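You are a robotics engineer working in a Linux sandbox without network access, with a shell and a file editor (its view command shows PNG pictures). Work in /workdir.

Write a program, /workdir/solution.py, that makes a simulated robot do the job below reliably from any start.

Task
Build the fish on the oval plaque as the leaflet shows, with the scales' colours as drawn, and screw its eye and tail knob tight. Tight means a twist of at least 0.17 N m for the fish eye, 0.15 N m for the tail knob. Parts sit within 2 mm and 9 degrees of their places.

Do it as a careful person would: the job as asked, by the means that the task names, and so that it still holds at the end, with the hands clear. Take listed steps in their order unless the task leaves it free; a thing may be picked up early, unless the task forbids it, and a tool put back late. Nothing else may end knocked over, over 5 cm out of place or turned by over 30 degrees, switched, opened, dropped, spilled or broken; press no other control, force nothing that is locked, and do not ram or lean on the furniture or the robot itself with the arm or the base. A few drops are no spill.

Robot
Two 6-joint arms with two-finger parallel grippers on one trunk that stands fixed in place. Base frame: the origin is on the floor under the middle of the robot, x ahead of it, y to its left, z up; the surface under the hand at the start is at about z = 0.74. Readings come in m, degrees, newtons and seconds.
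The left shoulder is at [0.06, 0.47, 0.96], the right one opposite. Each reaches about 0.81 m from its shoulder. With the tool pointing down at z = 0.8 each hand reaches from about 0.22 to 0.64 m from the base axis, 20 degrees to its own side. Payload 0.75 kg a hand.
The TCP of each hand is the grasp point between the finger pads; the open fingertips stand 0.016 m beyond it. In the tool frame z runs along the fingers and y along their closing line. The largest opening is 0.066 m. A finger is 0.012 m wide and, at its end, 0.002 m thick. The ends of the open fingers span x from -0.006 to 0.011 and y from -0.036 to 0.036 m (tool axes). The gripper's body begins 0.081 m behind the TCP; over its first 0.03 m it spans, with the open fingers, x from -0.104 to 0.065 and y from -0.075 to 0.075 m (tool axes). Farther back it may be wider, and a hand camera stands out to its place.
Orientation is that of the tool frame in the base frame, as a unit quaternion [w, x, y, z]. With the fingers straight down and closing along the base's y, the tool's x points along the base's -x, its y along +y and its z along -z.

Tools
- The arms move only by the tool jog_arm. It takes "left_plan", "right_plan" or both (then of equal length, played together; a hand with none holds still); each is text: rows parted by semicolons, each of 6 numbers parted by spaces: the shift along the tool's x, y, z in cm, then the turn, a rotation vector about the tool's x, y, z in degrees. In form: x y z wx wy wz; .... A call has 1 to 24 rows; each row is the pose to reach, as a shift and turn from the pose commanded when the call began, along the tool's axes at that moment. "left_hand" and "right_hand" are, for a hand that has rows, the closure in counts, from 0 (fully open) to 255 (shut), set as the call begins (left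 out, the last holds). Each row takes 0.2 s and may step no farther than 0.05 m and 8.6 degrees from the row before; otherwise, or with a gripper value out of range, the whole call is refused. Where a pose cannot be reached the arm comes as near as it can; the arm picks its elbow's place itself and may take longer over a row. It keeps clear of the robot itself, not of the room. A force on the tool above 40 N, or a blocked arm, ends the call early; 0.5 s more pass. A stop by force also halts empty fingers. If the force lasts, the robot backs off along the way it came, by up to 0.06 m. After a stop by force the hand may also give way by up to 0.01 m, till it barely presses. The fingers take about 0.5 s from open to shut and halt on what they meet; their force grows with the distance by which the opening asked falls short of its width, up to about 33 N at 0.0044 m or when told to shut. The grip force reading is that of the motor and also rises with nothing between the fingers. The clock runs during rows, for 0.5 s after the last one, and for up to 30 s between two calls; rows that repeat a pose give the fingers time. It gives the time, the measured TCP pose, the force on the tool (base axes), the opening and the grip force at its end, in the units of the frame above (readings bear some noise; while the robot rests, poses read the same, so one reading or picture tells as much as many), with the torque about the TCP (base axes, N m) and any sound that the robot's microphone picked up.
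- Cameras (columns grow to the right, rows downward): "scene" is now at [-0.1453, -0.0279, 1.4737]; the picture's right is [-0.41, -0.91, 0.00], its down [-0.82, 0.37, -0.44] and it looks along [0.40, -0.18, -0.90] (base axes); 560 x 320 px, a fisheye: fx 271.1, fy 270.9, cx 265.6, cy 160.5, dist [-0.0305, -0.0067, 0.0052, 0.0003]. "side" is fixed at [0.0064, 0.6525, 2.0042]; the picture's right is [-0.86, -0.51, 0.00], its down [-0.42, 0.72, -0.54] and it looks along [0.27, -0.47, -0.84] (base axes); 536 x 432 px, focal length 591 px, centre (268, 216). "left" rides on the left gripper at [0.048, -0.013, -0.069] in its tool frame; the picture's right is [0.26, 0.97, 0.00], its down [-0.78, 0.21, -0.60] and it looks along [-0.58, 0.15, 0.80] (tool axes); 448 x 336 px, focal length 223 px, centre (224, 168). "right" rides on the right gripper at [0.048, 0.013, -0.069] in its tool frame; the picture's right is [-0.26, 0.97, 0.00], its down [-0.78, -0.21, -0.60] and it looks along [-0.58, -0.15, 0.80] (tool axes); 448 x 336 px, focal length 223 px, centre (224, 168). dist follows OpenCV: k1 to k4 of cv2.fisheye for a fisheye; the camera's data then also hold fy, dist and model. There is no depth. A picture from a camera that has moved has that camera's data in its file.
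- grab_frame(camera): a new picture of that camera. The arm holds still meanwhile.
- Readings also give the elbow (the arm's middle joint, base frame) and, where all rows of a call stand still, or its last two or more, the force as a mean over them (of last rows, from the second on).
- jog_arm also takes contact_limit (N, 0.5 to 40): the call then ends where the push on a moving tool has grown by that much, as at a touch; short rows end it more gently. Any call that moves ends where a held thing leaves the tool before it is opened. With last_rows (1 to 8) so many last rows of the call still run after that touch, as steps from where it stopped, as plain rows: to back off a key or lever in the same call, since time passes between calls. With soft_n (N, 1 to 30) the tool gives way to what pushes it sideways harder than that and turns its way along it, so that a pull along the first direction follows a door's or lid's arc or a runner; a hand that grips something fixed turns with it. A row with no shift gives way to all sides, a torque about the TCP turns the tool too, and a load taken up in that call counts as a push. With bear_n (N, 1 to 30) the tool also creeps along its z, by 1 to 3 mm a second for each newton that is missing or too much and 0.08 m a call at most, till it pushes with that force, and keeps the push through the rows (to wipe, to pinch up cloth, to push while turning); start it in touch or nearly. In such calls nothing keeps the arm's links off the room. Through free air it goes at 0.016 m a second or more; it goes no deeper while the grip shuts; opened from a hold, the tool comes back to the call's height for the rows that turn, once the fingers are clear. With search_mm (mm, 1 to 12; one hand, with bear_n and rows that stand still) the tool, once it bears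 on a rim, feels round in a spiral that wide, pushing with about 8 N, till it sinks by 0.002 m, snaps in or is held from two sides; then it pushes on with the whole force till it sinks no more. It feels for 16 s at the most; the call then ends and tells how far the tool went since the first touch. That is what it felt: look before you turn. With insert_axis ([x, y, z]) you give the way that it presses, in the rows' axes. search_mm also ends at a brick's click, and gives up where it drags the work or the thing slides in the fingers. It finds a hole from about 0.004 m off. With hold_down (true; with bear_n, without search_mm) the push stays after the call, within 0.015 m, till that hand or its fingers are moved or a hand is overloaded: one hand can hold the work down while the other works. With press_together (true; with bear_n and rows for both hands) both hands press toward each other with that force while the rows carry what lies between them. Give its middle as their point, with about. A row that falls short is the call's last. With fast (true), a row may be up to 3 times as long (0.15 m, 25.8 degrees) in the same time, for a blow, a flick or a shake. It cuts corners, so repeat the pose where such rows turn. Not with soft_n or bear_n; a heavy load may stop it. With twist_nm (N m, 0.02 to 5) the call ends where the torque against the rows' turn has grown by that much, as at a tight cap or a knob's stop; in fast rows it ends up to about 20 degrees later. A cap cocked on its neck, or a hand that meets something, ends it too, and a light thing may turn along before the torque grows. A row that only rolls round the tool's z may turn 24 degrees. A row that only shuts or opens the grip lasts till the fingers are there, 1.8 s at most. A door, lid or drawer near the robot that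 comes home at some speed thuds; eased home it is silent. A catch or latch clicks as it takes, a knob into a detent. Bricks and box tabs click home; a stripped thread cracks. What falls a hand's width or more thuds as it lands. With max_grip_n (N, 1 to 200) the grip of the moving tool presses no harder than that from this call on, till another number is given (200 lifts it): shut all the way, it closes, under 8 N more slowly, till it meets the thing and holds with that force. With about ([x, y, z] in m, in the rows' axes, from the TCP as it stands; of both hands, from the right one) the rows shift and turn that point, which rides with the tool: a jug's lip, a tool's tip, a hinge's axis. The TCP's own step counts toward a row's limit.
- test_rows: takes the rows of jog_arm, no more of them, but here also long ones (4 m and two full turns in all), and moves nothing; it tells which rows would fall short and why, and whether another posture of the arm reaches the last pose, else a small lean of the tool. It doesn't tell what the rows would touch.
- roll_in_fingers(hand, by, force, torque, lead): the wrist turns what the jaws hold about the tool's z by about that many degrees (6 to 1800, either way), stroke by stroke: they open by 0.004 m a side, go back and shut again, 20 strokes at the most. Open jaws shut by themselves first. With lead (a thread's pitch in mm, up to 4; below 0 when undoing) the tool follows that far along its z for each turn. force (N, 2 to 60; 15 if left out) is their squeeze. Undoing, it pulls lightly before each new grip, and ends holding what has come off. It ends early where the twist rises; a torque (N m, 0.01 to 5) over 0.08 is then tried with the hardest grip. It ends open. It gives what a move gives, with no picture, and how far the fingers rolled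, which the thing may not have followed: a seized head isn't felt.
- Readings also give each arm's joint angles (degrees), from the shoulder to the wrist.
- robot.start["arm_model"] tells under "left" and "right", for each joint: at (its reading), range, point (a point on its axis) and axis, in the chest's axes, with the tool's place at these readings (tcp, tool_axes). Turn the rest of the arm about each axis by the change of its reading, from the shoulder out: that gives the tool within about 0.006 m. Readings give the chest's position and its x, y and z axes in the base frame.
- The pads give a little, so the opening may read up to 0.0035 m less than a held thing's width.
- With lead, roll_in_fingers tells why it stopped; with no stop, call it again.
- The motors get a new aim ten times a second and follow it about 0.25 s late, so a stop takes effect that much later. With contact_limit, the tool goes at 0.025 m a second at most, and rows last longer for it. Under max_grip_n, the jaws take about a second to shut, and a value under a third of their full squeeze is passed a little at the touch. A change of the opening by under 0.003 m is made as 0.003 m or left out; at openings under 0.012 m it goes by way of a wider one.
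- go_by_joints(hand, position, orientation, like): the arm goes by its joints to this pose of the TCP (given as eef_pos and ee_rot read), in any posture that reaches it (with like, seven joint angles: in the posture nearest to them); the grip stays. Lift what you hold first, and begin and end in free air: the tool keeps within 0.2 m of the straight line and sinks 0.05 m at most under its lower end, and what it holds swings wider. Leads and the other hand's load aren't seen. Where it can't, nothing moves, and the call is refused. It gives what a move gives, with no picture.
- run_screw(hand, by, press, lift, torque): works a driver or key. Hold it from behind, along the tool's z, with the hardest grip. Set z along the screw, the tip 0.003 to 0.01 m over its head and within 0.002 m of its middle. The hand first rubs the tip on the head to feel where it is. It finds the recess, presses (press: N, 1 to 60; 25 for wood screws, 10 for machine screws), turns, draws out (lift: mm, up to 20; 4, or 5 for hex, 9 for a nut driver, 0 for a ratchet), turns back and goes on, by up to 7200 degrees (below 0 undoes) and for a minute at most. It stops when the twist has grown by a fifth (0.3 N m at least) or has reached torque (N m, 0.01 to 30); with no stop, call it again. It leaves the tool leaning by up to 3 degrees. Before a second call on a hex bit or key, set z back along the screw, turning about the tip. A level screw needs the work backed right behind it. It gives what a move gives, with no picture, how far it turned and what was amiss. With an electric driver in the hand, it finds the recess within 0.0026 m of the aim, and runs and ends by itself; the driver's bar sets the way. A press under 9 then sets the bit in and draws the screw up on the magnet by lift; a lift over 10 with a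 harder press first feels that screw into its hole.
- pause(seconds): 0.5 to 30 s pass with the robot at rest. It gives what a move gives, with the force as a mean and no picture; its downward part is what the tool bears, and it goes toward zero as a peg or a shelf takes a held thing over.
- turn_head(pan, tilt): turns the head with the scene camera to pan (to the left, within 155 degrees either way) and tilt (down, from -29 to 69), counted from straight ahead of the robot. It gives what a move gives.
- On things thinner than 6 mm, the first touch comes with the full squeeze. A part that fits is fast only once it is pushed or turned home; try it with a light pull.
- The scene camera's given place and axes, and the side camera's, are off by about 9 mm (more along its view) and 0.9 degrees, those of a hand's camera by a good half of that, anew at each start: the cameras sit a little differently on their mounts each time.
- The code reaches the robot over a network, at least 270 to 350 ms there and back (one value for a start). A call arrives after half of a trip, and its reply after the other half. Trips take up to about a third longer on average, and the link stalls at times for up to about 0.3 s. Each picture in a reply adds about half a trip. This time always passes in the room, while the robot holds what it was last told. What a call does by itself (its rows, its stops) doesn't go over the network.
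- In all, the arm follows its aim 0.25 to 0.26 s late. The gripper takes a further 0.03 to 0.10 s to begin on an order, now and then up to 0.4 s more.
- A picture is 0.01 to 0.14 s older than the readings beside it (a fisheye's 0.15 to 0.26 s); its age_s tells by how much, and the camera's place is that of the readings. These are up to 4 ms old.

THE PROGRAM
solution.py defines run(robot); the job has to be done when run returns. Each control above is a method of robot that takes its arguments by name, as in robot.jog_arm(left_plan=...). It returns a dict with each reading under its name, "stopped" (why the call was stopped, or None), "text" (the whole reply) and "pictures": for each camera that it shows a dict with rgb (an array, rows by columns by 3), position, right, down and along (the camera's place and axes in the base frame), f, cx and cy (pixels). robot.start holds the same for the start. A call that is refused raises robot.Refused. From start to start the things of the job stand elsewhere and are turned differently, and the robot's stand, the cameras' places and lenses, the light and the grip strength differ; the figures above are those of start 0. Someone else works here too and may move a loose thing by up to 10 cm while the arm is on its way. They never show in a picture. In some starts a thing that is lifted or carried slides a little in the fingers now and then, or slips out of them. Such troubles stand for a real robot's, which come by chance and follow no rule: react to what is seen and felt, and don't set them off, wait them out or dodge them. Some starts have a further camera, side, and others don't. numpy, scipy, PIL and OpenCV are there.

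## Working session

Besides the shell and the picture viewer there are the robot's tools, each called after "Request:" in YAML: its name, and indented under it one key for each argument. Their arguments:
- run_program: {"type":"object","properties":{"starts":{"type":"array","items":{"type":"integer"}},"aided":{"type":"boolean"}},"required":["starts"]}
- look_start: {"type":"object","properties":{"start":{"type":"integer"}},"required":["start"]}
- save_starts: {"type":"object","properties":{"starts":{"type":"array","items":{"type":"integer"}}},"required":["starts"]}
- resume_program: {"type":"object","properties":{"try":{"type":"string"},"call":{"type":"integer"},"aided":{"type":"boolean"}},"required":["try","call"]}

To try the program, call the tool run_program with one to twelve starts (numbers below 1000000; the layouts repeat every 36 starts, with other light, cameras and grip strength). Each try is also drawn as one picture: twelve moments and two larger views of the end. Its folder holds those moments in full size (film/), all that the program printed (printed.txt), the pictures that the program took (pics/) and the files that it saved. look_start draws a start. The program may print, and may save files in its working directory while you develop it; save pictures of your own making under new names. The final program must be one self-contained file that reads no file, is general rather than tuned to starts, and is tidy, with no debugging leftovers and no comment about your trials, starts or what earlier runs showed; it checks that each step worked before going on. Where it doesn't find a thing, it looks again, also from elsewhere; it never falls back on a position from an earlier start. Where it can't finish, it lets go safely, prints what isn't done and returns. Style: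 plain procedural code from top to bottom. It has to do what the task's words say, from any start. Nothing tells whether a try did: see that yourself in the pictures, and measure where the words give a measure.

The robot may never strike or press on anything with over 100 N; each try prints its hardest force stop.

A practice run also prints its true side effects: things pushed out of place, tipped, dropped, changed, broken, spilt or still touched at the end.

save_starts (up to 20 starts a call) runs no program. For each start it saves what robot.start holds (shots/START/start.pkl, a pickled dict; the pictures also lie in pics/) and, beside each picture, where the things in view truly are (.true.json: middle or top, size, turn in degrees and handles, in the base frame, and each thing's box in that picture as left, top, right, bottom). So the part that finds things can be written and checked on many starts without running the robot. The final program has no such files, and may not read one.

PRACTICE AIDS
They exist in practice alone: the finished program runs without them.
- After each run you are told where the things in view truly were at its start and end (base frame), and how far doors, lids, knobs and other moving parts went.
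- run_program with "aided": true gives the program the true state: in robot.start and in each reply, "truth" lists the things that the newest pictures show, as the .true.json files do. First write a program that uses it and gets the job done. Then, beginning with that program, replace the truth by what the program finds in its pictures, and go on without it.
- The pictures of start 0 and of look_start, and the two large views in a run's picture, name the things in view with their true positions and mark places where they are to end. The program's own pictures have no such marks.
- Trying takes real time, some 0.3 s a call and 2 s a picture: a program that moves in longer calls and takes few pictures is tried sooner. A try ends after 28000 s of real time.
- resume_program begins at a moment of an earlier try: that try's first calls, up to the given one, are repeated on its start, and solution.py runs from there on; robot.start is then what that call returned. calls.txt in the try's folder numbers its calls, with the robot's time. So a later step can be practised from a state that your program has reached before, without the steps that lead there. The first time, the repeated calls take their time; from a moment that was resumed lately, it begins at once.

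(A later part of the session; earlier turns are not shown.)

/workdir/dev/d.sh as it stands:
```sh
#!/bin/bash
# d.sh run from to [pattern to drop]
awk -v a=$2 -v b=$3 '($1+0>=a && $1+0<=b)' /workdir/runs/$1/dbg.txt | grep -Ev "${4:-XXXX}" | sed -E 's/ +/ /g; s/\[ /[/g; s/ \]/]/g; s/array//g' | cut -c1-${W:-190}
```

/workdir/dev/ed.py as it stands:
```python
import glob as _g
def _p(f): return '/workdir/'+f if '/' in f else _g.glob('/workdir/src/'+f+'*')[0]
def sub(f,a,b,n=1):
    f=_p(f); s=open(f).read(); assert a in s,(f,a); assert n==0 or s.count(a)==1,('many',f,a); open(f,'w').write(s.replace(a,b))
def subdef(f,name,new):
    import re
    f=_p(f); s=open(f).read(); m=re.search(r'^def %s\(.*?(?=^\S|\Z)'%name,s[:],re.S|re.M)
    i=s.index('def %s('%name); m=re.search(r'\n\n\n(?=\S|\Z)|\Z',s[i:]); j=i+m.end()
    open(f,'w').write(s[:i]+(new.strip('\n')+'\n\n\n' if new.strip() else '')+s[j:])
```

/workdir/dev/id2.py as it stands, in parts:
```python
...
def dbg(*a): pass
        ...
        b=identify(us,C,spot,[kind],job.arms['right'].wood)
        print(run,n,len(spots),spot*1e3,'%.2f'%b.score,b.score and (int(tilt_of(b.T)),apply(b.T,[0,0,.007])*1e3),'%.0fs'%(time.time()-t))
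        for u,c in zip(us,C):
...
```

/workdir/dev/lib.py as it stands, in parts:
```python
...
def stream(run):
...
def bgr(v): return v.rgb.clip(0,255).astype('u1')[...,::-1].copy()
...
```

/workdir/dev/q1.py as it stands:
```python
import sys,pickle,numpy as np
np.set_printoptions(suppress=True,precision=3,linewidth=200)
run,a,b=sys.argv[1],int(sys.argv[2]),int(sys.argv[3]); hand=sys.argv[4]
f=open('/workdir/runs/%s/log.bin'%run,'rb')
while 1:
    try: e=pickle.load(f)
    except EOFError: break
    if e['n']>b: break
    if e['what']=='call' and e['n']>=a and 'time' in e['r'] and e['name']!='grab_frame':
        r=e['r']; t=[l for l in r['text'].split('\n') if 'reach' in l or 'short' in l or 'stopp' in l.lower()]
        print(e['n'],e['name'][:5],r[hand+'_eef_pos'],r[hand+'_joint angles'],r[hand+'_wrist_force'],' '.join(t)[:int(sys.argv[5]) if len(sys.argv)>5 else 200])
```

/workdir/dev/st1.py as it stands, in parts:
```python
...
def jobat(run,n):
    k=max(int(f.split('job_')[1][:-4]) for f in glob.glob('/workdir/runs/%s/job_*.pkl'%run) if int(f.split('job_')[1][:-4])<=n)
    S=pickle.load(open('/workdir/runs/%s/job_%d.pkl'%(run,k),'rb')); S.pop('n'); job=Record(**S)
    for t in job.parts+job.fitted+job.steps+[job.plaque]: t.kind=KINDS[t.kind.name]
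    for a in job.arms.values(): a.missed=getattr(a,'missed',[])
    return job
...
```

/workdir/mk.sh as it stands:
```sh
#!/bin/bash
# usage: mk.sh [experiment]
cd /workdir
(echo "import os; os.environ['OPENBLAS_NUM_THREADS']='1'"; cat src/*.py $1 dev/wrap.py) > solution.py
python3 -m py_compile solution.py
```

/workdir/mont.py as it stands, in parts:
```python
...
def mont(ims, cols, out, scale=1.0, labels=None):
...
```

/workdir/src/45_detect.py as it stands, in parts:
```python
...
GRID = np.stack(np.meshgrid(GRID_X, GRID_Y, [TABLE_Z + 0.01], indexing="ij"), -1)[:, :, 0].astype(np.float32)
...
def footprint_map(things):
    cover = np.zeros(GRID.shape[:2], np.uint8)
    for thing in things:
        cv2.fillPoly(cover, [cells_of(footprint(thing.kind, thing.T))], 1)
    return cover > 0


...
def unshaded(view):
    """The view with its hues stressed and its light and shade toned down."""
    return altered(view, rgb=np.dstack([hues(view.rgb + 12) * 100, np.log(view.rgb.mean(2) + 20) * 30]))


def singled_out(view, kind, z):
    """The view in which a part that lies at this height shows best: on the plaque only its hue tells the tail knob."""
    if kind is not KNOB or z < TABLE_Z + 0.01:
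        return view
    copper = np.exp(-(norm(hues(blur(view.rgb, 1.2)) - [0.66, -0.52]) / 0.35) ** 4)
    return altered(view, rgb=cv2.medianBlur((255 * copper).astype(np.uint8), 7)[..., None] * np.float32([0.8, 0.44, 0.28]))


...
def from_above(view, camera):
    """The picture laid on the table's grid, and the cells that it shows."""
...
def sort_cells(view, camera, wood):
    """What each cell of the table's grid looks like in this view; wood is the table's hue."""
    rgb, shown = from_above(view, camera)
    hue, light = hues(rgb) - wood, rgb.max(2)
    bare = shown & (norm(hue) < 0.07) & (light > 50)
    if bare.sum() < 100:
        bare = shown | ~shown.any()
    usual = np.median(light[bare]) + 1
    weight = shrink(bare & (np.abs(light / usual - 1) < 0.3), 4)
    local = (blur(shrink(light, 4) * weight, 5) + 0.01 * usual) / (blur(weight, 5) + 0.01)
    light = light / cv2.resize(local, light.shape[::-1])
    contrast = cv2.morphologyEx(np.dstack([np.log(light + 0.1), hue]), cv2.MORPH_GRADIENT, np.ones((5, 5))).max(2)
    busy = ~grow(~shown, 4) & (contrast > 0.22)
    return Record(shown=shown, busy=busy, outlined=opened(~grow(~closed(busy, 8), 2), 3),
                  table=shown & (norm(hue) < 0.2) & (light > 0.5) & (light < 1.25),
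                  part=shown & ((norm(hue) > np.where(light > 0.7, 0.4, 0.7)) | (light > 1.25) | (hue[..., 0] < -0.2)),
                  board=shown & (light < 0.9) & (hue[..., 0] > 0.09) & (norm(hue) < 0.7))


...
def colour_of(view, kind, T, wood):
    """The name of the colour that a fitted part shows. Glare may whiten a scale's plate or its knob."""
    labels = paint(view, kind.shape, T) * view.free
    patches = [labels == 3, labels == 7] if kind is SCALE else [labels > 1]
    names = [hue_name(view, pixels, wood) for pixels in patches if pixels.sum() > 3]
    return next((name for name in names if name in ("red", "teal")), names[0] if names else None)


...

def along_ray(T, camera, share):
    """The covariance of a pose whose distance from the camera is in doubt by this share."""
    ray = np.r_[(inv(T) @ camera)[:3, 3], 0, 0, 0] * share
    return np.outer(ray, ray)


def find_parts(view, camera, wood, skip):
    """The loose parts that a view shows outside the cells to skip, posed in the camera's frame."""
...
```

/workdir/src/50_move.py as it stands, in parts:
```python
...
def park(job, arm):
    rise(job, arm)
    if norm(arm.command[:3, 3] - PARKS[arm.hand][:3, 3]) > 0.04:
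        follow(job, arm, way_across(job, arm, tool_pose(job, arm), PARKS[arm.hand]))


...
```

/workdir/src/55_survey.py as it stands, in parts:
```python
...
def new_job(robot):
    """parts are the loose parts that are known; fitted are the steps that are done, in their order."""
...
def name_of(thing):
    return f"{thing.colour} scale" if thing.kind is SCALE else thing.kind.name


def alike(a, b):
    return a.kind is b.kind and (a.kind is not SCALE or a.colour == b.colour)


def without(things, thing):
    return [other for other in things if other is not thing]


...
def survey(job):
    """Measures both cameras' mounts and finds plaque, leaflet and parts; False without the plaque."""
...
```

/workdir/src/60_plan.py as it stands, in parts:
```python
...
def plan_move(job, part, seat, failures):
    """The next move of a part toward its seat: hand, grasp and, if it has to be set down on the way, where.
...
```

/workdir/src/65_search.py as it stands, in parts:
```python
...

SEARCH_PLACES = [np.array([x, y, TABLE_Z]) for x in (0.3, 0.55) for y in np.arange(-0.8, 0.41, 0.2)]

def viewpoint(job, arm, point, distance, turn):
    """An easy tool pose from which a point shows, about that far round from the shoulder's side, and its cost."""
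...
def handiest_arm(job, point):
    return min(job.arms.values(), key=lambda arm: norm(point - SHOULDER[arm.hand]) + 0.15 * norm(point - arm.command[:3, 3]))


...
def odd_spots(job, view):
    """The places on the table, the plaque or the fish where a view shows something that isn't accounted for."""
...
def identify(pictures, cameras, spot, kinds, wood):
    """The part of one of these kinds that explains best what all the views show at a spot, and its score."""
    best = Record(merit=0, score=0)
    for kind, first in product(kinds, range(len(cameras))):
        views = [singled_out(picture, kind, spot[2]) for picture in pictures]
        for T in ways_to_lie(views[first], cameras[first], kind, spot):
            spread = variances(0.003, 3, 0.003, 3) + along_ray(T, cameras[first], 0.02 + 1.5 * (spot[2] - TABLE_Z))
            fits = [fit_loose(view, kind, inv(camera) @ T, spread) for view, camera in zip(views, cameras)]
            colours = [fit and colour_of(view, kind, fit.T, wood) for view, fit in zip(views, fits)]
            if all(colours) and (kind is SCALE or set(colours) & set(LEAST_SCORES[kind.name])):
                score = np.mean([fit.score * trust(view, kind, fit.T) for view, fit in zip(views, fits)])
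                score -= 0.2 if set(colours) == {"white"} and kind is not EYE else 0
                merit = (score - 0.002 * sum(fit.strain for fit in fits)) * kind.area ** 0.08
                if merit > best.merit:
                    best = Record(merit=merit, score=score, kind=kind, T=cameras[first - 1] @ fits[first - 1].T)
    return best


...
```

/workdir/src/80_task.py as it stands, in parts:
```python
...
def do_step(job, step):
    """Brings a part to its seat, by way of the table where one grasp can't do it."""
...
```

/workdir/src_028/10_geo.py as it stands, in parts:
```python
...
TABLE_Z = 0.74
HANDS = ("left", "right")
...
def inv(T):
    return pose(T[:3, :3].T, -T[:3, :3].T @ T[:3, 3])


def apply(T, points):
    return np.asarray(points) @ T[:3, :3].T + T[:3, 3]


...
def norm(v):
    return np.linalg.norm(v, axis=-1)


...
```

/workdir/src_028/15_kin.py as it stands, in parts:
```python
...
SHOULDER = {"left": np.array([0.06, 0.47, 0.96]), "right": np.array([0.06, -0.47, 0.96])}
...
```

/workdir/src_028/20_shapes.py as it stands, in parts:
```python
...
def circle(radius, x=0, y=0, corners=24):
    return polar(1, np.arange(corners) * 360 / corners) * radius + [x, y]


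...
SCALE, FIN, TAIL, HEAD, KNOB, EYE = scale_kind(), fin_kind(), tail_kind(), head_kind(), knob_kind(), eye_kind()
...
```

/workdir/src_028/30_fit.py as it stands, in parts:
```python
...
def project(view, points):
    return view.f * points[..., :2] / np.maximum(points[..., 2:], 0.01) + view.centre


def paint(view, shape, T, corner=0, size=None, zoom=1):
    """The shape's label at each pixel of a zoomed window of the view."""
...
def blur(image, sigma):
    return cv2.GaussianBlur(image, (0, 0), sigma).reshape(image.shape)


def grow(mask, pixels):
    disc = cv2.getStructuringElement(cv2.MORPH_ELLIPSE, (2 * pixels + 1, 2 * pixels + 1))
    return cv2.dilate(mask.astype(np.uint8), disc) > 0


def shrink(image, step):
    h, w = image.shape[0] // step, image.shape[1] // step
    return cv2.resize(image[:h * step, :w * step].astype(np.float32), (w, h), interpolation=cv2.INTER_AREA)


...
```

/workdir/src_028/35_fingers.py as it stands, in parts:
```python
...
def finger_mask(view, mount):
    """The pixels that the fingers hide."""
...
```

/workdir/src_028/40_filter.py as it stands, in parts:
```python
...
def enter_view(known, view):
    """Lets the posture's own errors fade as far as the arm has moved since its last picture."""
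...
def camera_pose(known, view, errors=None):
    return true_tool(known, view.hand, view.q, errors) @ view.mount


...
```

View /workdir/v/a.png

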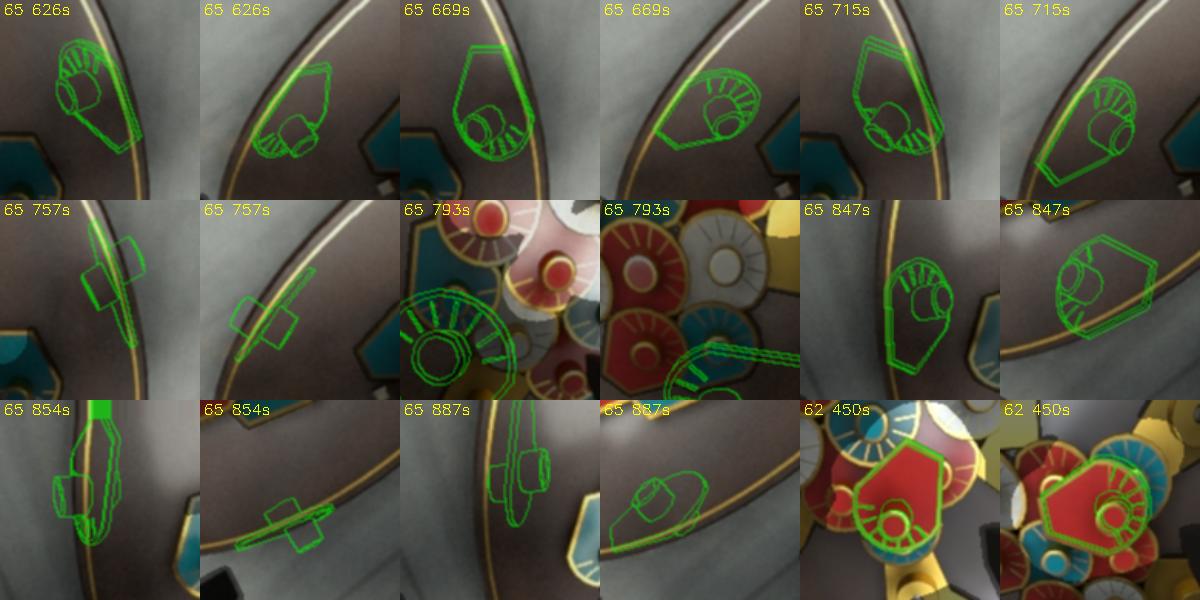

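```bash
cd /workdir && cat dev/id1.py; python3 - <<'E'
exec(open('dev/ed.py').read())
sub('45','''def along_ray(T, camera, share):''','''def share_outlined(view, kind, T, least=7):
    """The share of a fitted part's outline along which the picture shows an edge."""
    pixels = paint(view, kind.shape, T) > 0
    outline = grow(pixels, 1) & ~pixels & view.free
    contrast = norm(cv2.morphologyEx(blur(unshaded(view).rgb, 1), cv2.MORPH_GRADIENT, np.ones((5, 5))))
    return (contrast[outline] > least).sum() / (outline.sum() + 1)


def along_ray(T, camera, share):''')
sub('dev/id2.py',"'%.0fs'%(time.time()-t))","b.score and np.array([[share_outlined(singled_out(u,kind,spot[2]),kind,inv(c)@b.T,l) for u,c in zip(us,C)] for l in (6,9,12,15)]).ravel())")
E
(python3 dev/id2.py 028_start65:626s,669s,757s,847s,854s,887s 028_start62:450s 028_start64:531s,692k 028_start61:79s > /tmp/a0 2>&1 &  python3 dev/id2.py 025_start55:507s,601k,620k 026_start52:583k 027_start53:646k,787e 024_start9:638h,394s 028_start58:247s > /tmp/a1 2>&1; wait); cat /tmp/a0 /tmp/a1 | sed 's/array//; s/ [0-9] \[[^]]*\]//'
```

```text
exec(open('/workdir/dev/lib.py').read())
D=pickle.load(open('cache/ident.pk','rb')); t=time.time(); S=[]
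for d in D[int(sys.argv[1])::2]:
    if d['lab'][1]in(0,1,2) and d['lab'][0]=='scale' and int(d['id'].split(':')[1])%3: continue
    vs=[altered(v,rgb=v.rgb.astype('f4')) for v in d['views']]
    b=identify(vs,[v.C for v in vs],np.r_[d['spot'][:2],TABLE_Z],[SCALE,FIN,KNOB,EYE] if d['lab'][1]<0 else [KINDS.get(d['lab'][0],SCALE)],d['wood'])
    ok=b.score and b.kind.name==d['lab'][0] and abs(tilt_of(b.T)-d['lab'][1])<7
    S.append(b.score)
    if not ok or b.score<.6: print(d['id'],d['lab'],*d['old'],'->','%.2f'%b.score,b.score and (b.kind.name,int(tilt_of(b.T))),flush=True)
print(len(S),(time.time()-t)/len(S))
028_start65 626s 0.69 (53, ([ 288.04, -277.41,  767.53])) [0.43 0.41 0.42 0.4  0.4  0.39 0.34 0.38]
028_start65 669s 0.68 (31, ([ 287.85, -262.01,  765.87])) [0.39 0.34 0.38 0.33 0.38 0.33 0.37 0.31]
028_start65 757s 0.74 (98, ([ 284.14, -281.23,  777.85])) [0.51 0.48 0.46 0.47 0.44 0.46 0.42 0.45]
028_start65 847s 0.61 (53, ([ 479.86, -258.86,  763.72])) [0.46 0.43 0.4  0.42 0.4  0.41 0.39 0.36]
028_start65 854s 0.66 (70, ([ 487.15, -265.85,  768.59])) [0.36 0.62 0.34 0.62 0.31 0.62 0.21 0.59]
028_start65 887s 0.50 (106, ([ 473.5 , -268.09,  771.37])) [0.14 0.43 0.13 0.42 0.13 0.42 0.13 0.42]
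028_start62 450s 0.57 (8, ([ 363.92, -271.67,  772.06])) [0.99 0.99 0.99 0.99 0.99 0.99 0.99 0.99]
028_start64 531s 0.74 (0, ([297.85, -32.94, 748.05])) [0.99 0.99 0.99 0.99 0.99 0.99 0.99 0.99]
028_start64 692k 0.68 (3, ([ 219.28, -561.5 ,  746.79])) [0.99 0.95 0.99 0.95 0.99 0.93 0.99 0.88]
028_start61 79s 0.06 (142, ([ 237.77, -642.4 ,  819.03])) [0.   0.02 0.   0.01 0.   0.01 0.   0.  ]
025_start55 507s 0.56 (7, ([ 393.58, -383.47,  775.21])) [0.99 0.99 0.99 0.99 0.99 0.99 0.98 0.99]
025_start55 601k 0.68 (81, ([ 349.6 , -338.13,  781.11])) [0.94 0.98 0.93 0.94 0.92 0.93 0.89 0.92]
025_start55 620k 0.72 (81, ([ 351.77, -337.4 ,  774.98])) [0.92 0.81 0.92 0.77 0.91 0.72 0.9  0.71]
026_start52 583k 0.56 (98, ([ 367.37, -323.35,  781.15])) [0.97 0.91 0.97 0.89 0.95 0.85 0.94 0.79]
027_start53 646k 0.83 (89, ([ 357.16, -157.26,  763.32])) [0.99 0.99 0.99 0.99 0.98 0.99 0.98 0.99]
027_start53 787e 0.47 (17, ([ 432.17, -245.33,  784.73])) [0.98 0.99 0.94 0.97 0.91 0.95 0.88 0.94]
024_start9 638h 0.67 (20, ([ 319.45, -431.43,  775.52])) [0.96 1.   0.92 1.   0.89 0.99 0.87 0.99]
024_start9 394s 0.63 (146, ([315.71,  12.57, 755.93])) [0.99 0.99 0.99 0.99 0.99 0.99 0.99 0.98]
028_start58 247s 0.72 (1, ([416.44, 322.06, 749.07])) [0.98 1.   0.95 1.   0.91 1.   0.81 1.  ]
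```

```bash
cd /workdir && python3 - <<'E'
exec(open('dev/ed.py').read())
subdef('45','share_outlined','''
def stands_out(view, kind, T):
    """Whether the picture shows an edge along most of a fitted part's outline."""
    pixels = paint(view, kind.shape, T) > 0
    outline = grow(pixels, 1) & ~pixels & view.free
    contrast = norm(cv2.morphologyEx(blur(unshaded(view).rgb, 1), cv2.MORPH_GRADIENT, np.ones((5, 5))))
    return (contrast[outline] > 6).sum() > 0.62 * outline.sum()
''')
sub('65','colours = [fit and colour_of(view, kind, fit.T, wood) for view, fit in zip(views, fits)]','''colours = [fit and stands_out(view, kind, fit.T) and colour_of(view, kind, fit.T, wood)
                       for view, fit in zip(views, fits)]''')
sub('dev/id2.py',"b.score and np.array([[share_outlined(singled_out(u,kind,spot[2]),kind,inv(c)@b.T,l) for u,c in zip(us,C)] for l in (6,9,12,15)]).ravel())","'%.0fs'%(time.time()-t))")
E
mkdir -p exp; cat > exp/far.py <<'E'

def run(robot):
    job = new_job(robot)
    survey(job)
    dbg('FOUND', len(job.parts))
    for _ in range(2):
        plans = [(plan_move(job, p, [s for s in job.steps if alike(p, s)][0].seat, 0).cost, i) for i, p in enumerate(job.parts) if p.kind is SCALE]
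        part = job.parts[max(plans)[1]]
        step = [s for s in job.steps if alike(part, s)][0]
        for p in job.parts:
            if p is not part and alike(p, part): p.colour = 'x' + p.colour
        print(name_of(part), part.T[:2, 3], max(plans)[0], do_step(job, step))
        for p in job.parts: p.colour = p.colour.lstrip('x')
        job.fitted.append(step); job.steps = without(job.steps, step)
    for arm in job.arms.values():
        park(job, arm)
E
./mk.sh exp/far.py
```

```text
(no output)
```

Request:
run_program:
  starts: [62,26,65]

```text
start 62: the program ran to its end; ended at 1521 s after 627 calls; force stops 0; side effects: none; picture: runs/029_start62/film.png
truly, at the start (base frame, m): oval plaque middle [0.375, -0.298, 0.764], turned -90.0 degrees; fish tail middle [0.333, -0.784, 0.748], turned 10.0 degrees; fish fin middle [0.448, -0.534, 0.749], turned 86.0 degrees; fish fin middle [0.536, -0.607, 0.749], turned 95.0 degrees; teal fish scale middle [0.336, 0.095, 0.75], turned -3.0 degrees; red fish scale middle [0.592, -0.061, 0.75], turned -113.0 degrees; red fish scale middle [0.213, 0.095, 0.751], turned -113.0 degrees; white fish scale middle [0.409, 0.063, 0.75], turned 65.0 degrees; teal fish scale middle [0.546, 0.031, 0.75], turned 80.0 degrees; white fish scale middle [0.407, 0.189, 0.75], turned 90.0 degrees; teal fish scale middle [0.433, -0.009, 0.75], turned -180.0 degrees; red fish scale middle [0.284, 0.25, 0.75], turned 135.0 degrees; red fish scale middle [0.489, 0.137, 0.75], turned -68.0 degrees; teal fish scale middle [0.446, -0.072, 0.751], turned -115.0 degrees; red fish scale middle [0.366, -0.084, 0.75], turned -7.0 degrees; white fish scale middle [0.3, -0.064, 0.75], turned 97.0 degrees
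truly, at the end (base frame, m): oval plaque middle [0.375, -0.298, 0.764], turned -90.0 degrees; fish tail middle [0.333, -0.784, 0.748], turned 10.0 degrees; fish fin middle [0.448, -0.534, 0.749], turned 86.0 degrees; fish fin middle [0.536, -0.607, 0.749], turned 95.0 degrees; teal fish scale middle [0.336, 0.095, 0.75], turned -3.0 degrees; red fish scale middle [0.395, -0.29, 0.766], turned -91.0 degrees; red fish scale middle [0.213, 0.095, 0.751], turned -113.0 degrees; white fish scale middle [0.409, 0.063, 0.75], turned 65.0 degrees; teal fish scale middle [0.373, -0.265, 0.769], turned -92.0 degrees; white fish scale middle [0.407, 0.189, 0.75], turned 90.0 degrees; teal fish scale middle [0.433, -0.009, 0.75], turned -180.0 degrees; red fish scale middle [0.284, 0.25, 0.75], turned 135.0 degrees; red fish scale middle [0.489, 0.137, 0.75], turned -68.0 degrees; teal fish scale middle [0.446, -0.072, 0.751], turned -115.0 degrees; red fish scale middle [0.366, -0.084, 0.75], turned -7.0 degrees; white fish scale middle [0.3, -0.064, 0.75], turned 97.0 degrees
red scale [ 0.59 -0.06] 19.987199801234613 True
teal scale [0.54 0.03] 7.1853591412059306 True
real 2309 s, cpu 415 s

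start 26: the program ran to its end; ended at 261 s after 131 calls; force stops 0; side effects: none; picture: runs/029_start26/film.png
truly, at the start (base frame, m): oval plaque middle [0.375, -0.298, 0.764], turned -90.0 degrees; fish tail middle [0.333, -0.784, 0.748], turned 10.0 degrees; fish fin middle [0.448, -0.534, 0.749], turned 86.0 degrees; fish fin middle [0.536, -0.607, 0.749], turned 95.0 degrees; teal fish scale middle [0.336, 0.095, 0.75], turned -3.0 degrees; red fish scale middle [0.592, -0.061, 0.75], turned -113.0 degrees; red fish scale middle [0.213, 0.095, 0.751], turned -113.0 degrees; white fish scale middle [0.409, 0.063, 0.75], turned 65.0 degrees; teal fish scale middle [0.546, 0.031, 0.75], turned 80.0 degrees; white fish scale middle [0.407, 0.189, 0.75], turned 90.0 degrees; teal fish scale middle [0.433, -0.009, 0.75], turned -180.0 degrees; red fish scale middle [0.284, 0.25, 0.75], turned 135.0 degrees; red fish scale middle [0.489, 0.137, 0.75], turned -68.0 degrees; teal fish scale middle [0.446, -0.072, 0.751], turned -115.0 degrees; red fish scale middle [0.366, -0.084, 0.75], turned -7.0 degrees; white fish scale middle [0.3, -0.064, 0.75], turned 97.0 degrees
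truly, at the end (base frame, m): oval plaque middle [0.375, -0.298, 0.764], turned -90.0 degrees; fish tail middle [0.333, -0.784, 0.748], turned 10.0 degrees; fish fin middle [0.448, -0.534, 0.749], turned 86.0 degrees; fish fin middle [0.536, -0.607, 0.749], turned 95.0 degrees; teal fish scale middle [0.336, 0.095, 0.75], turned -3.0 degrees; red fish scale middle [0.394, -0.289, 0.768], turned -92.0 degrees; red fish scale middle [0.213, 0.095, 0.751], turned -113.0 degrees; white fish scale middle [0.409, 0.063, 0.75], turned 65.0 degrees; teal fish scale middle [0.374, -0.265, 0.768], turned -93.0 degrees; white fish scale middle [0.407, 0.189, 0.75], turned 90.0 degrees; teal fish scale middle [0.433, -0.009, 0.75], turned -180.0 degrees; red fish scale middle [0.284, 0.25, 0.75], turned 135.0 degrees; red fish scale middle [0.489, 0.137, 0.75], turned -68.0 degrees; teal fish scale middle [0.446, -0.072, 0.751], turned -115.0 degrees; red fish scale middle [0.366, -0.084, 0.75], turned -7.0 degrees; white fish scale middle [0.3, -0.064, 0.75], turned 97.0 degrees
red scale [ 0.59 -0.06] 46.08334554690242 True
teal scale [0.54 0.03] 7.143734554471589 True
real 414 s, cpu 76 s

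start 65: the program ran to its end; ended at 1210 s after 471 calls; force stops 0; side effects: none; picture: runs/029_start65/film.png
truly, at the start (base frame, m): oval plaque middle [0.375, -0.198, 0.764], turned -90.0 degrees; fish tail middle [0.457, -0.475, 0.748], turned -1.0 degrees; fish fin middle [0.597, -0.658, 0.749], turned 43.0 degrees; fish fin middle [0.401, -0.58, 0.749], turned 179.0 degrees; teal fish scale middle [0.249, 0.1, 0.75], turned -125.0 degrees; red fish scale middle [0.428, 0.199, 0.75], turned 116.0 degrees; red fish scale middle [0.215, 0.228, 0.75], turned -59.0 degrees; white fish scale middle [0.415, 0.063, 0.751], turned -41.0 degrees; teal fish scale middle [0.342, 0.248, 0.75], turned -156.0 degrees; white fish scale middle [0.545, -0.074, 0.75], turned -131.0 degrees; teal fish scale middle [0.613, 0.16, 0.75], turned 106.0 degrees; red fish scale middle [0.62, 0.071, 0.75], turned -67.0 degrees; red fish scale middle [0.444, 0.313, 0.75], turned 3.0 degrees; teal fish scale middle [0.488, 0.088, 0.75], turned -132.0 degrees; red fish scale middle [0.312, 0.021, 0.751], turned -89.0 degrees; white fish scale middle [0.327, 0.162, 0.75], turned 91.0 degrees
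truly, at the end (base frame, m): oval plaque middle [0.375, -0.198, 0.764], turned -90.0 degrees; fish tail middle [0.457, -0.475, 0.748], turned -1.0 degrees; fish fin middle [0.597, -0.658, 0.749], turned 43.0 degrees; fish fin middle [0.401, -0.58, 0.749], turned 179.0 degrees; teal fish scale middle [0.249, 0.1, 0.75], turned -125.0 degrees; red fish scale middle [0.428, 0.199, 0.75], turned 116.0 degrees; red fish scale middle [0.215, 0.228, 0.75], turned -59.0 degrees; white fish scale middle [0.415, 0.063, 0.751], turned -41.0 degrees; teal fish scale middle [0.342, 0.248, 0.75], turned -156.0 degrees; white fish scale middle [0.545, -0.074, 0.75], turned -131.0 degrees; teal fish scale middle [0.374, -0.165, 0.768], turned -93.0 degrees; red fish scale middle [0.394, -0.188, 0.768], turned -92.0 degrees; red fish scale middle [0.444, 0.313, 0.75], turned 3.0 degrees; teal fish scale middle [0.488, 0.088, 0.75], turned -132.0 degrees; red fish scale middle [0.312, 0.021, 0.751], turned -89.0 degrees; white fish scale middle [0.327, 0.162, 0.75], turned 91.0 degrees
red scale [0.63 0.08] 9.51395020733387 True
teal scale [0.62 0.16] 8.41015205611663 True
real 1988 s, cpu 406 s
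```

```bash
cd /workdir; for s in 26 62 65; do echo "--- $s"; grep -E '=====|INSPECT|SEARCH|NOT|MOVED|BAD|DROP|REST|GONE|FOUND|STOP|FAIL|SLID' runs/029_start$s/dbg.txt | sed 's/array//' | cut -c1-110 | awk 'NR<=22 || /=====|SEARCH/' | head -40; done
```

```text
--- 26
44 FOUND 19
44 ===== red scale [ 0.59 -0.06] right 46.1 pitch 48 [ 0.49 -0.7 ] t 56.0
60 ===== red scale [ 0.49 -0.7 ] right 0.0 pitch 0 False t 118.3
83 ===== teal scale [0.54 0.03] left 7.1 pitch 24 [0.33 0.02] t 160.2
100 ===== teal scale [0.33 0.02] right 0.0 pitch 0 False t 195.4
--- 62
44 FOUND 19
44 ===== red scale [ 0.59 -0.06] right 20.0 pitch 40 [0.35 0.  ] t 58.8
60 ===== red scale [0.35 0.  ] right 0.0 pitch 0 False t 120.2
82 ===== teal scale [0.54 0.03] left 7.2 pitch 24 [0.35 0.  ] t 158.2
99 ===== teal scale [ 0.35 -0.  ] right 0.0 pitch 0 False t 194.9
134 NOT SEATED
140 INSPECT! [ 0.37 -0.27] 0.81 ('scale', 17, ([ 0.37, -0.26,  0.76]))
140 ===== white scale [ 0.37 -0.26] right 0.3 pitch 12 False t 275.8
150 REST! [0.35 0.  ] tilt 0 fall 0
166 INSPECT! [0.35 0.  ] 0.87 ('scale', 1, ([ 0.35, -0.  ,  0.74]))
166 ===== teal scale [ 0.35 -0.  ] right -0.6 pitch 0 False t 340.4
193 NOT SEATED
199 INSPECT! [ 0.37 -0.27] 0.81 ('scale', 17, ([ 0.37, -0.26,  0.76]))
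199 ===== white scale [ 0.37 -0.26] right 0.3 pitch 12 False t 417.0
209 REST! [0.35 0.  ] tilt 0 fall 0
225 INSPECT! [0.35 0.01] 0.86 ('scale', 0, ([0.35, 0.  , 0.74]))
225 ===== teal scale [ 0.35 -0.  ] right 0.9 pitch 0 False t 483.6
257 NOT SEATED
263 INSPECT! [ 0.37 -0.27] 0.81 ('scale', 17, ([ 0.37, -0.26,  0.76]))
263 SEARCH teal scale
274 INSPECT! [ 0.63 -0.1 ] 0.00 0
274 INSPECT! [ 0.7  -0.09] 0.00 0
320 ===== white scale [ 0.37 -0.26] right 0.5 pitch 16 False t 777.6
346 ===== teal scale [0.35 0.  ] right -0.3 pitch 0 False t 843.6
380 ===== white scale [ 0.37 -0.26] right 1.2 pitch 40 False t 923.5
406 ===== teal scale [ 0.53 -0.04] right 4.6 pitch 24 False t 988.7
444 ===== white scale [ 0.37 -0.26] right 0.5 pitch 8 False t 1081.5
471 ===== teal scale [ 0.35 -0.  ] right -1.3 pitch 0 False t 1150.0
508 ===== white scale [ 0.37 -0.26] right 0.2 pitch 16 False t 1233.7
535 ===== teal scale [0.35 0.  ] right -2.0 pitch 0 False t 1301.5
571 ===== white scale [ 0.37 -0.26] right 0.7 pitch 24 False t 1382.2
596 ===== teal scale [ 0.35 -0.  ] right -0.7 pitch 0 False t 1448.6
--- 65
44 FOUND 18
44 ===== red scale [0.63 0.08] left 9.5 pitch 32 [ 0.27 -0.02] t 53.7
60 ===== red scale [ 0.27 -0.02] right 0.3 pitch 0 False t 114.1
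83 ===== teal scale [0.62 0.16] left 8.4 pitch 24 [ 0.25 -0.06] t 156.5
100 ===== teal scale [ 0.25 -0.06] right 0.4 pitch 0 False t 190.7
130 NOT SEATED
136 INSPECT! [ 0.39 -0.17] 0.75 ('scale', 17, ([ 0.38, -0.16,  0.76]))
140 INSPECT! [ 0.32 -0.18] 0.00 0
145 INSPECT! [ 0.27 -0.03] 0.00 0
145 ===== white scale [ 0.38 -0.16] right 0.3 pitch 12 False t 327.6
156 REST! [ 0.55 -0.28] tilt 0 fall 0
173 INSPECT! [ 0.55 -0.28] 0.85 ('scale', 0, ([ 0.55, -0.28,  0.74]))
173 ===== teal scale [ 0.55 -0.28] right 0.8 pitch 0 False t 398.7
184 SLID [ 2.72 -0.41  1.69 -1.86 -9.76 -7.84]
203 NOT SEATED
209 INSPECT! [ 0.39 -0.17] 0.76 ('scale', 16, ([ 0.38, -0.16,  0.76]))
213 INSPECT! [ 0.32 -0.17] 0.00 0
218 INSPECT! [ 0.27 -0.02] 0.00 0
218 ===== white scale [ 0.38 -0.16] right 0.3 pitch 12 False t 540.9
229 REST! [ 0.55 -0.28] tilt 0 fall 0
246 INSPECT! [ 0.55 -0.27] 0.85 ('scale', 0, ([ 0.55, -0.28,  0.74]))
246 ===== teal scale [ 0.55 -0.28] right 1.5 pitch 0 False t 611.9
292 SEARCH teal scale
344 ===== white scale [ 0.38 -0.16] right 0.4 pitch 16 False t 948.9
370 ===== teal scale [ 0.55 -0.28] right 0.8 pitch 0 False t 998.5
439 ===== teal scale [ 0.55 -0.32] right -1.5 pitch 0 False t 1134.6
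```

```bash
cd /workdir && python3 dev/q1.py 029_start26 45 58 right 100; W=150 dev/d.sh 029_start26 45 60 'fit '; W=150 dev/d.sh 029_start62 45 60 'fit '; cat > dev/q8.py <<'E'
__name__='x'; exec(open('/workdir/dev/st1.py').read())
def dbg(*a): pass
run='028_start65'; L,V=stream(run); table=jobat('029_start65',46).table; P=np.array([.215,.228,.75]); ims=[];lab=[]
for n,v in V.items():
    if (n<40 or 540<n<600) and v.hand=='left':
        job=jobat(run,max(n,46)); job.table=table; v.mount=job.arms['left'].mount; v.free=~finger_mask(v,v.mount); enter_view(job.known,v); C=camera_pose(job.known,v); u=project(v,apply(inv(C),P))
        if (u>0).all() and (u<[448,336]).all():
            f=[(x.colour,round(x.score,2)) for x in find_parts(v,C,job.arms['left'].wood,footprint_map([job.plaque])) if norm((C@x.T)[:3,3]-P)<.04]
            print(n,u.round(),f,[s[:2] for s in odd_spots(job,v)]); im=bgr(v); cv2.circle(im,tuple(u.astype(int)),25,(0,255,0)); ims.append(im); lab.append(str(n))
mont(ims,3,'/workdir/v/a.png',.8,lab)
E
python3 dev/q8.py
```

```text
45 jog_a [0.5407, -0.0054, 0.8008] [53.9, 58.7, 0.0, 58.9, -61.8, 40.8, 89.6] [-4.0, -6.8, 3.2] 
47 jog_a [0.5568, -0.0092, 0.7858] [52.2, 61.6, 0.0, 56.1, -61.8, 38.6, 88.1] [-8.7, -10.3, 4.2] 
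49 jog_a [0.5682, -0.0076, 0.7757] [51.3, 64.8, 0.0, 51.5, -60.1, 38.5, 85.4] [-8.6, -11.1, 5.2] 
51 jog_a [0.5692, -0.0065, 0.7759] [51.2, 64.9, 0.0, 51.4, -60.4, 37.9, 86.1] [3.2, 4.4, 1.7] 
52 jog_a [0.5728, -0.0086, 0.8451] [51.0, 57.6, 0.0, 52.5, -55.0, 41.6, 79.0] [9.4, 11.4, -7.1] 
53 jog_a [0.4539, -0.3701, 0.836] [18.0, 23.2, 0.0, 103.3, -9.4, 56.4, 2.8] [9.4, 2.8, -4.7] 
54 jog_a [0.4814, -0.6987, 0.7776] [-45.0, 43.3, 0.0, 92.1, 53.0, 58.5, -123.9] [-6.2, 6.6, 4.4] 
56 jog_a [0.4855, -0.698, 0.759] [-45.2, 46.4, 0.0, 91.6, 56.7, 57.6, -125.9] [-7.4, 4.4, 11.3] 
57 jog_a [0.486, -0.6985, 0.7565] [-45.2, 46.8, 0.0, 91.4, 56.9, 57.4, -125.9] [-4.0, 4.3, 8.1] 
58 jog_a [0.472, -0.7118, 0.7693] [-47.6, 45.1, 0.0, 91.8, 54.9, 59.6, -125.6] [6.7, -6.8, -6.5] 
46 sighted [3.7 0.35 1.2 -0.13 0.12 0.75] tool off [-0.94 4.98 -37.56 0.57 -0.07 0.41]
48 sighted [3.8 1.06 0.88 -0.07 0.11 1.03] tool off [-0.05 -0.24 -15.97 0.34 -0.11 0.05]
50 sighted [4.01 0.23 1.25 -0.01 0.04 -1.06] tool off [0.15 0.27 0.37 -1.5 0.03 -1.39]
51 grip 0.0114 0.0116
56 set down [1.56 1.58 4.42 0.51 -0.47 0.13] [-7.4, 4.4, 11.3]
60 ===== red scale [0.49 -0.7] right 0.0 pitch 0 False t 118.3
46 sighted [3.01 0.35 1.07 -0.03 0.1 -0.12] tool off [1.24 2.2 -38.1 0.14 0.13 -0.27]
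48 sighted [3.8 -0.09 1.51 -0.01 0.14 0.31] tool off [-1.01 0.73 -15.76 0.3 0.13 -0.03]
50 sighted [4.2 -0.45 1.39 0.19 0.14 -0.03] tool off [0.46 0.14 -0.3 -0.16 0.38 -0.16]
51 grip 0.0117 0.0116
56 set down [2.76 -0.4 1.43 0.17 -0.33 0.2] [-5.1, -6.7, 6.3]
60 ===== red scale [0.35 0.] right 0.0 pitch 0 False t 120.2
4 [317.  86.] [] [array([0.29, 0.48])]
14 [177.  31.] [] [array([0.57, 0.49])]
```

View /workdir/v/a.png

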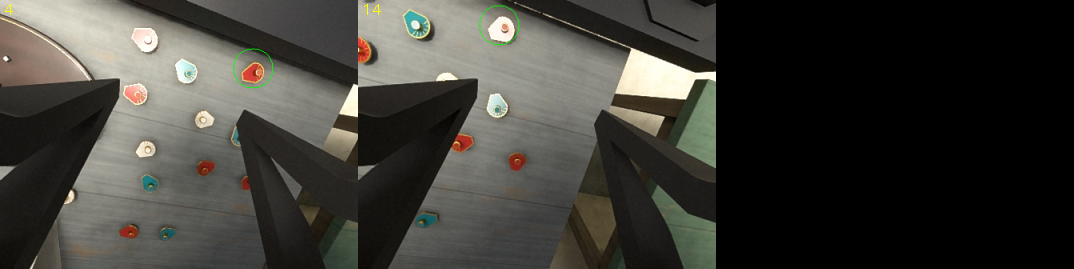

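```bash
cd /workdir && cat > dev/q9.py <<'E'
__name__='x'; exec(open('/workdir/dev/st1.py').read())
def dbg(*a): pass
run='028_start65'; L,V=stream(run); table=jobat('029_start65',46).table; P=np.array([.215,.228,.75]); ims=[];lab=[]
for n,v in V.items():
    if 540<n<600: print(n,v.hand[0],apply(v.C,np.array([0,-.36,.93])*.27)[:2],v.C[:3,3],project(v,apply(inv(v.C),P)).round())
for n in (4,14):
    v=V[n]; job=jobat(run,46); v.mount=job.arms['left'].mount; v.free=~finger_mask(v,v.mount); enter_view(job.known,v); C=camera_pose(job.known,v)
    c=sort_cells(v,C,job.arms['left'].wood); rgb,s=from_above(v,C)
    for m in (None,c.part,c.busy,c.outlined):
        im=rgb.astype('u1')[...,::-1].copy()
        if m is not None: im[m]=(0,255,0)
        ims.append(cv2.resize(im[:120,540:720][::-1,::-1],None,fx=1.7,fy=1.7)); lab.append(str(n))
mont(ims,4,'/workdir/v/a.png',1,lab)
E
python3 dev/q9.py
```

```text
543 r [0.3 0. ] [ 0.25 -0.05  1.  ] [385. 163.]
546 l [0.3 0.2] [0.24 0.24 1.  ] [203. -24.]
548 r [ 0.3 -0.2] [ 0.24 -0.23  1.  ] [507. 185.]
551 r [ 0.55 -0.  ] [ 0.42 -0.1   0.95] [ 910. -208.]
554 l [0.55 0.2 ] [0.48 0.22 1.  ] [  -92. -1633.]
556 r [ 0.55 -0.2 ] [ 0.48 -0.22  1.  ] [1195. -326.]
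558 l [0.3 0.4] [0.23 0.4  1.  ] [ 24. -16.]
560 r [ 0.3 -0.4] [ 0.23 -0.4   1.  ] [966.  -9.]
562 r [ 0.32 -0.2 ] [ 0.32 -0.27  0.92] [273. 321.]
564 r [ 0.34 -0.24] [ 0.28 -0.21  0.92] [ 7926. -6944.]
566 l [0.55 0.4 ] [0.48 0.4  1.  ] [ -706. -1739.]
568 r [ 0.55 -0.4 ] [ 0.48 -0.4   1.  ] [ 3691. -1774.]
570 r [ 0.3 -0.6] [ 0.25 -0.55  1.  ] [ 12066. -13314.]
572 r [ 0.55 -0.6 ] [ 0.49 -0.56  1.  ] [ 12662. -14311.]
574 r [ 0.3 -0.8] [ 0.28 -0.73  1.  ] [  4441. -20079.]
576 r [ 0.33 -0.9 ] [ 0.22 -0.88  0.89] [23927. -6963.]
579 r [ 0.26 -0.92] [ 0.33 -0.84  0.89] [-18350. -12585.]
582 r [ 0.29 -0.88] [ 0.19 -0.86  0.88] [23850. -6309.]
585 r [ 0.21 -0.91] [ 0.32 -0.83  0.88] [-21285.  -7263.]
588 r [ 0.55 -0.8 ] [ 0.47 -0.73  0.99] [ 11354. -17444.]
590 r [ 0.47 -0.94] [ 0.33 -0.92  0.87] [24210. -8641.]
593 r [ 0.39 -0.97] [ 0.44 -0.88  0.89] [-16458. -15297.]
596 r [ 0.74 -0.96] [ 0.52 -0.88  0.84] [18993. -7121.]
599 r [ 0.72 -0.98] [ 0.62 -0.76  0.84] [-1167. -4357.]
```

View /workdir/v/a.png

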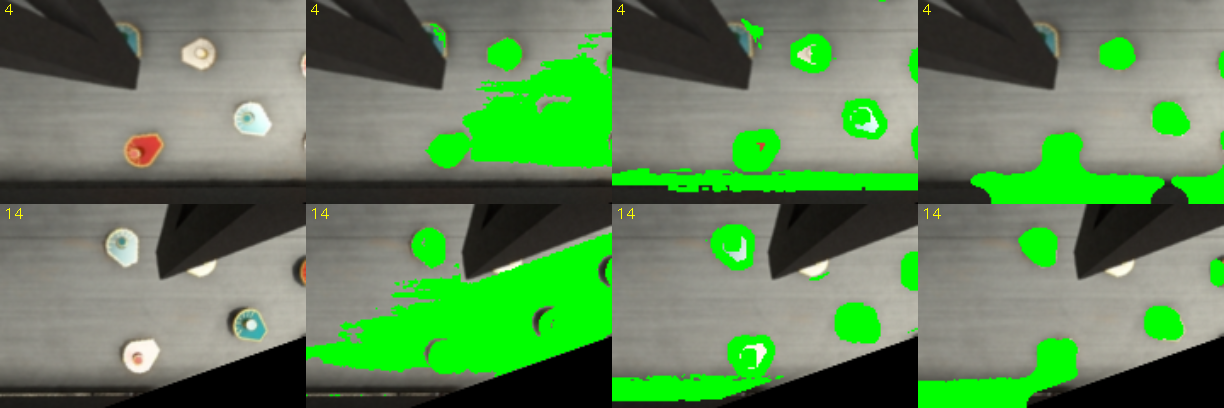

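```bash
cd /workdir && cat dev/sv.py && python3 - <<'E'
exec(open('dev/ed.py').read())
sub('45','''    usual = np.median(light[bare]) + 1
    weight = shrink(bare & (np.abs(light / usual - 1) < 0.3), 4)
    local = (blur(shrink(light, 4) * weight, 5) + 0.01 * usual) / (blur(weight, 5) + 0.01)
    light = light / cv2.resize(local, light.shape[::-1])
''','''    usual = local = np.median(light[bare]) + 1
    for _ in range(4):
        even = bare & (np.abs(light / local - 0.97) < 0.25)
        local = (blur(shrink(light * even, 4), 5) + 0.01 * usual) / (blur(shrink(even, 4), 5) + 0.01)
        local = cv2.resize(local, light.shape[::-1])
    light = light / local
''')
E
cat > dev/q10.py <<'E'
__name__='x'; exec(open('/workdir/dev/st1.py').read())
run='028_start65'; L,V=stream(run); job=jobat(run,46); vs={'left':V[546],'right':V[548]}; ims=[];lab=[]
for xs in ((.3,.55),(.25,.42,.6)):
  for side in (0,90):
    cov=0; n=0
    for x in xs:
      for y in np.arange(-.8,.41,.2):
        P=np.array([x,y,TABLE_Z]); arm=handiest_arm(job,P); T,c=viewpoint(job,arm,P,.27,side)
        if c<20: n+=1; cov=cov+~grow(~from_above(vs[arm.hand],T@arm.mount)[1],5)
    im=cv2.applyColorMap((np.clip(cov,0,4)*60).astype('u1'),cv2.COLORMAP_HOT); im[np.abs(GRID[...,0]-job.leaflet)<.003]=(255,0,0)
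    im[np.abs(np.minimum(*[norm(GRID[...,:2]-SHOULDER[h][:2]) for h in HANDS])-.72)<.003]=(0,255,0); im[np.abs(GRID[...,0]-.2)<.002]=(0,255,0)
    ims.append(cv2.resize(im[::-1,::-1],None,fx=.6,fy=.6)); lab.append('%s %d %d'%(xs,side,n))
mont(ims,2,'/workdir/v/a.png',1,lab)
E
python3 dev/q8.py; python3 dev/q10.py
```

```text
exec(open('/workdir/dev/lib.py').read())
from collections import Counter
def dbg(*a): pass
def first_views(run,n=20):
    f=open('/workdir/runs/'+run+'/log.bin','rb'); V=[]; truth={}
    while len(V)<n:
        try: e=pickle.load(f)
        except EOFError: break
        if e['what']=='view':
            v=Record(**e['view']); v.rgb=v.rgb.astype('f4'); V.append(v)
        if e['what']=='call':
            for t in e['r'].get('truth') or []: truth[(t['name'],round(t['centre'][0],2),round(t['centre'][1],2))]=t
    return V,list(truth.values())
def replay(run,verbose=False):
    V,truth=first_views(run); it=iter(V); G=globals()
    job=Record(robot=None,reading={h+'_width':.066 for h in HANDS},known=new_filter(),arms={},plaque=None,parts=[],fitted=[],steps=leaflet_steps(),lost={},table=np.zeros(GRID.shape[:2],bool),paper=np.zeros(GRID.shape[:2],bool),leaflet=np.full(len(GRID_Y),np.inf))
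    for h in HANDS:
        m=[v.mount for v in V if v.hand==h][0]
        job.arms[h]=Record(hand=h,command=np.eye(4),stated_mount=m,mount=m,wood=None,load=None)
    def look(job,arm):
        v=next(it); v.mount=arm.mount; v.free=~finger_mask(v,arm.mount); enter_view(job.known,v); return v
    G['look']=look; G['swing']=lambda *a:True; G['spot_efforts']=lambda j:None
    try: ok=survey(job)
    except StopIteration: ok=False
    job.V=V; job.truth=truth; job.ok=ok
    return job
def report(run,job):
    if not job.ok: print(run,'NO PLAQUE'); return
    want=Counter(name_of(s) for s in leaflet_steps()); have=Counter(name_of(p) for p in job.parts)
    t=[t for t in job.truth if 'plaque' in t['name']]
    pe=(apply(job.plaque.T,OVAL_MIDDLE)[:2]-t[0]['centre'][:2])*1e3 if t else None
    print(run,'missing',dict(want-have),'extra',dict(have-want),'plaque',pe,t and '%.1f'%wrap(yaw_of(job.plaque.T)-t[0]['yaw']),flush=True)
if __name__=='__main__' and sys.argv[0].endswith('sv.py'):
    for run in sorted(sum([[os.path.basename(r) for r in glob.glob('/workdir/runs/%s%s'%(a,'' if '_' in a else '_*'))] for a in sys.argv[1:]],[])):
        report(run,replay(run))
4 [317.  86.] [('red', np.float64(0.87))] [array([0.22, 0.23]), array([0.29, 0.48])]
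14 [177.  31.] [] [array([0.22, 0.23]), array([0.28, 0.09]), array([0.57, 0.49]), array([0.69, 0.49])]
```

View /workdir/v/a.png

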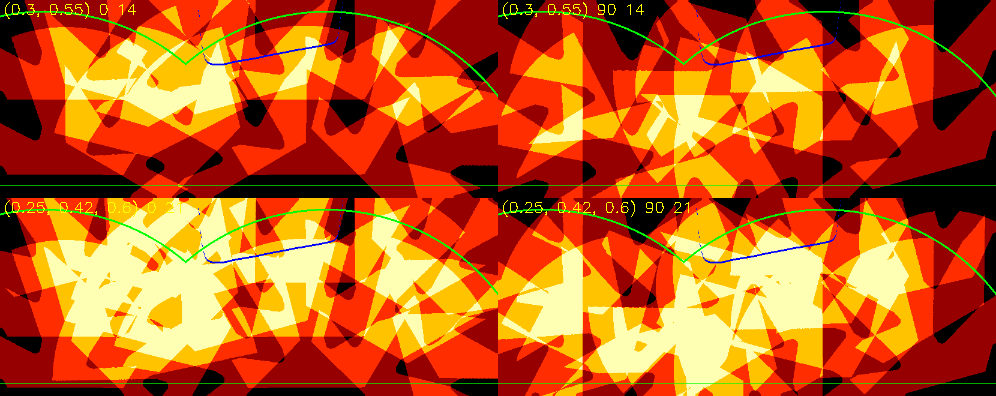

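```bash
cd /workdir && python3 - <<'E'
exec(open('dev/ed.py').read())
sub('65','for x in (0.3, 0.55)','for x in (0.25, 0.42, 0.6)')
E
(python3 dev/sv.py 028 021 > /tmp/a0 2>&1 & python3 dev/sv.py 024 023 > /tmp/a1 2>&1; wait); cat /tmp/a0 /tmp/a1 | grep -v "missing {} extra {}" | cut -c1-150; cat /tmp/a0 /tmp/a1 | wc -l
```

```text
Still running in the background as job /tmp/bash_jobs.1000/aa3be3f0ee8e (pid 10644).
```

```bash
cd /workdir; cat /tmp/bash_jobs.1000/aa3be3f0ee8e/stdout; grep -h FOUND runs/02[1348]*/dbg.txt /dev/null | grep -vc '\[\]'; grep FOUND runs/02[1348]*/dbg.txt | grep -v '\[\]' | cut -c1-90
```

```text
021_start40 missing {'red scale': 1} extra {} plaque [7.55 3.53] 0.2
021_start41 missing {'teal scale': 1, 'white scale': 2} extra {} plaque [ 6.77 -3.21] -0.3
028_start64 missing {'white scale': 1} extra {} plaque None []
023_start40 missing {'red scale': 1, 'tail knob': 1} extra {} plaque [8.11 5.21] 0.2
023_start41 missing {'teal scale': 1, 'white scale': 2} extra {} plaque [ 8.14 -4.68] -0.8
024_start2 missing {'tail knob': 1} extra {} plaque [ 2.82 -1.53] 0.1
024_start41 missing {'white scale': 2} extra {} plaque [ 6.46 -2.81] -0.4
024_start54 missing {'red scale': 1} extra {} plaque [ 9.91 -2.23] -0.5
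024_start9 missing {'red scale': 1} extra {} plaque [ -3.09 -10.87] -1.6
48
7
runs/024_start2/dbg.txt:44 FOUND 18 ['tail knob']
runs/024_start41/dbg.txt:44 FOUND 17 ['white scale', 'white scale', 'white scale']
runs/024_start54/dbg.txt:44 FOUND 18 ['red scale', 'red scale', 'red scale', 'red scale', 
runs/024_start9/dbg.txt:44 FOUND 18 ['red scale', 'red scale', 'red scale', 'red scale', '
runs/028_start59/dbg.txt:44 FOUND 20 ['head']
runs/028_start64/dbg.txt:44 FOUND 18 ['white scale', 'white scale', 'white scale']
runs/028_start65/dbg.txt:44 FOUND 19 ['red scale', 'red scale', 'red scale', 'red scale', 
```

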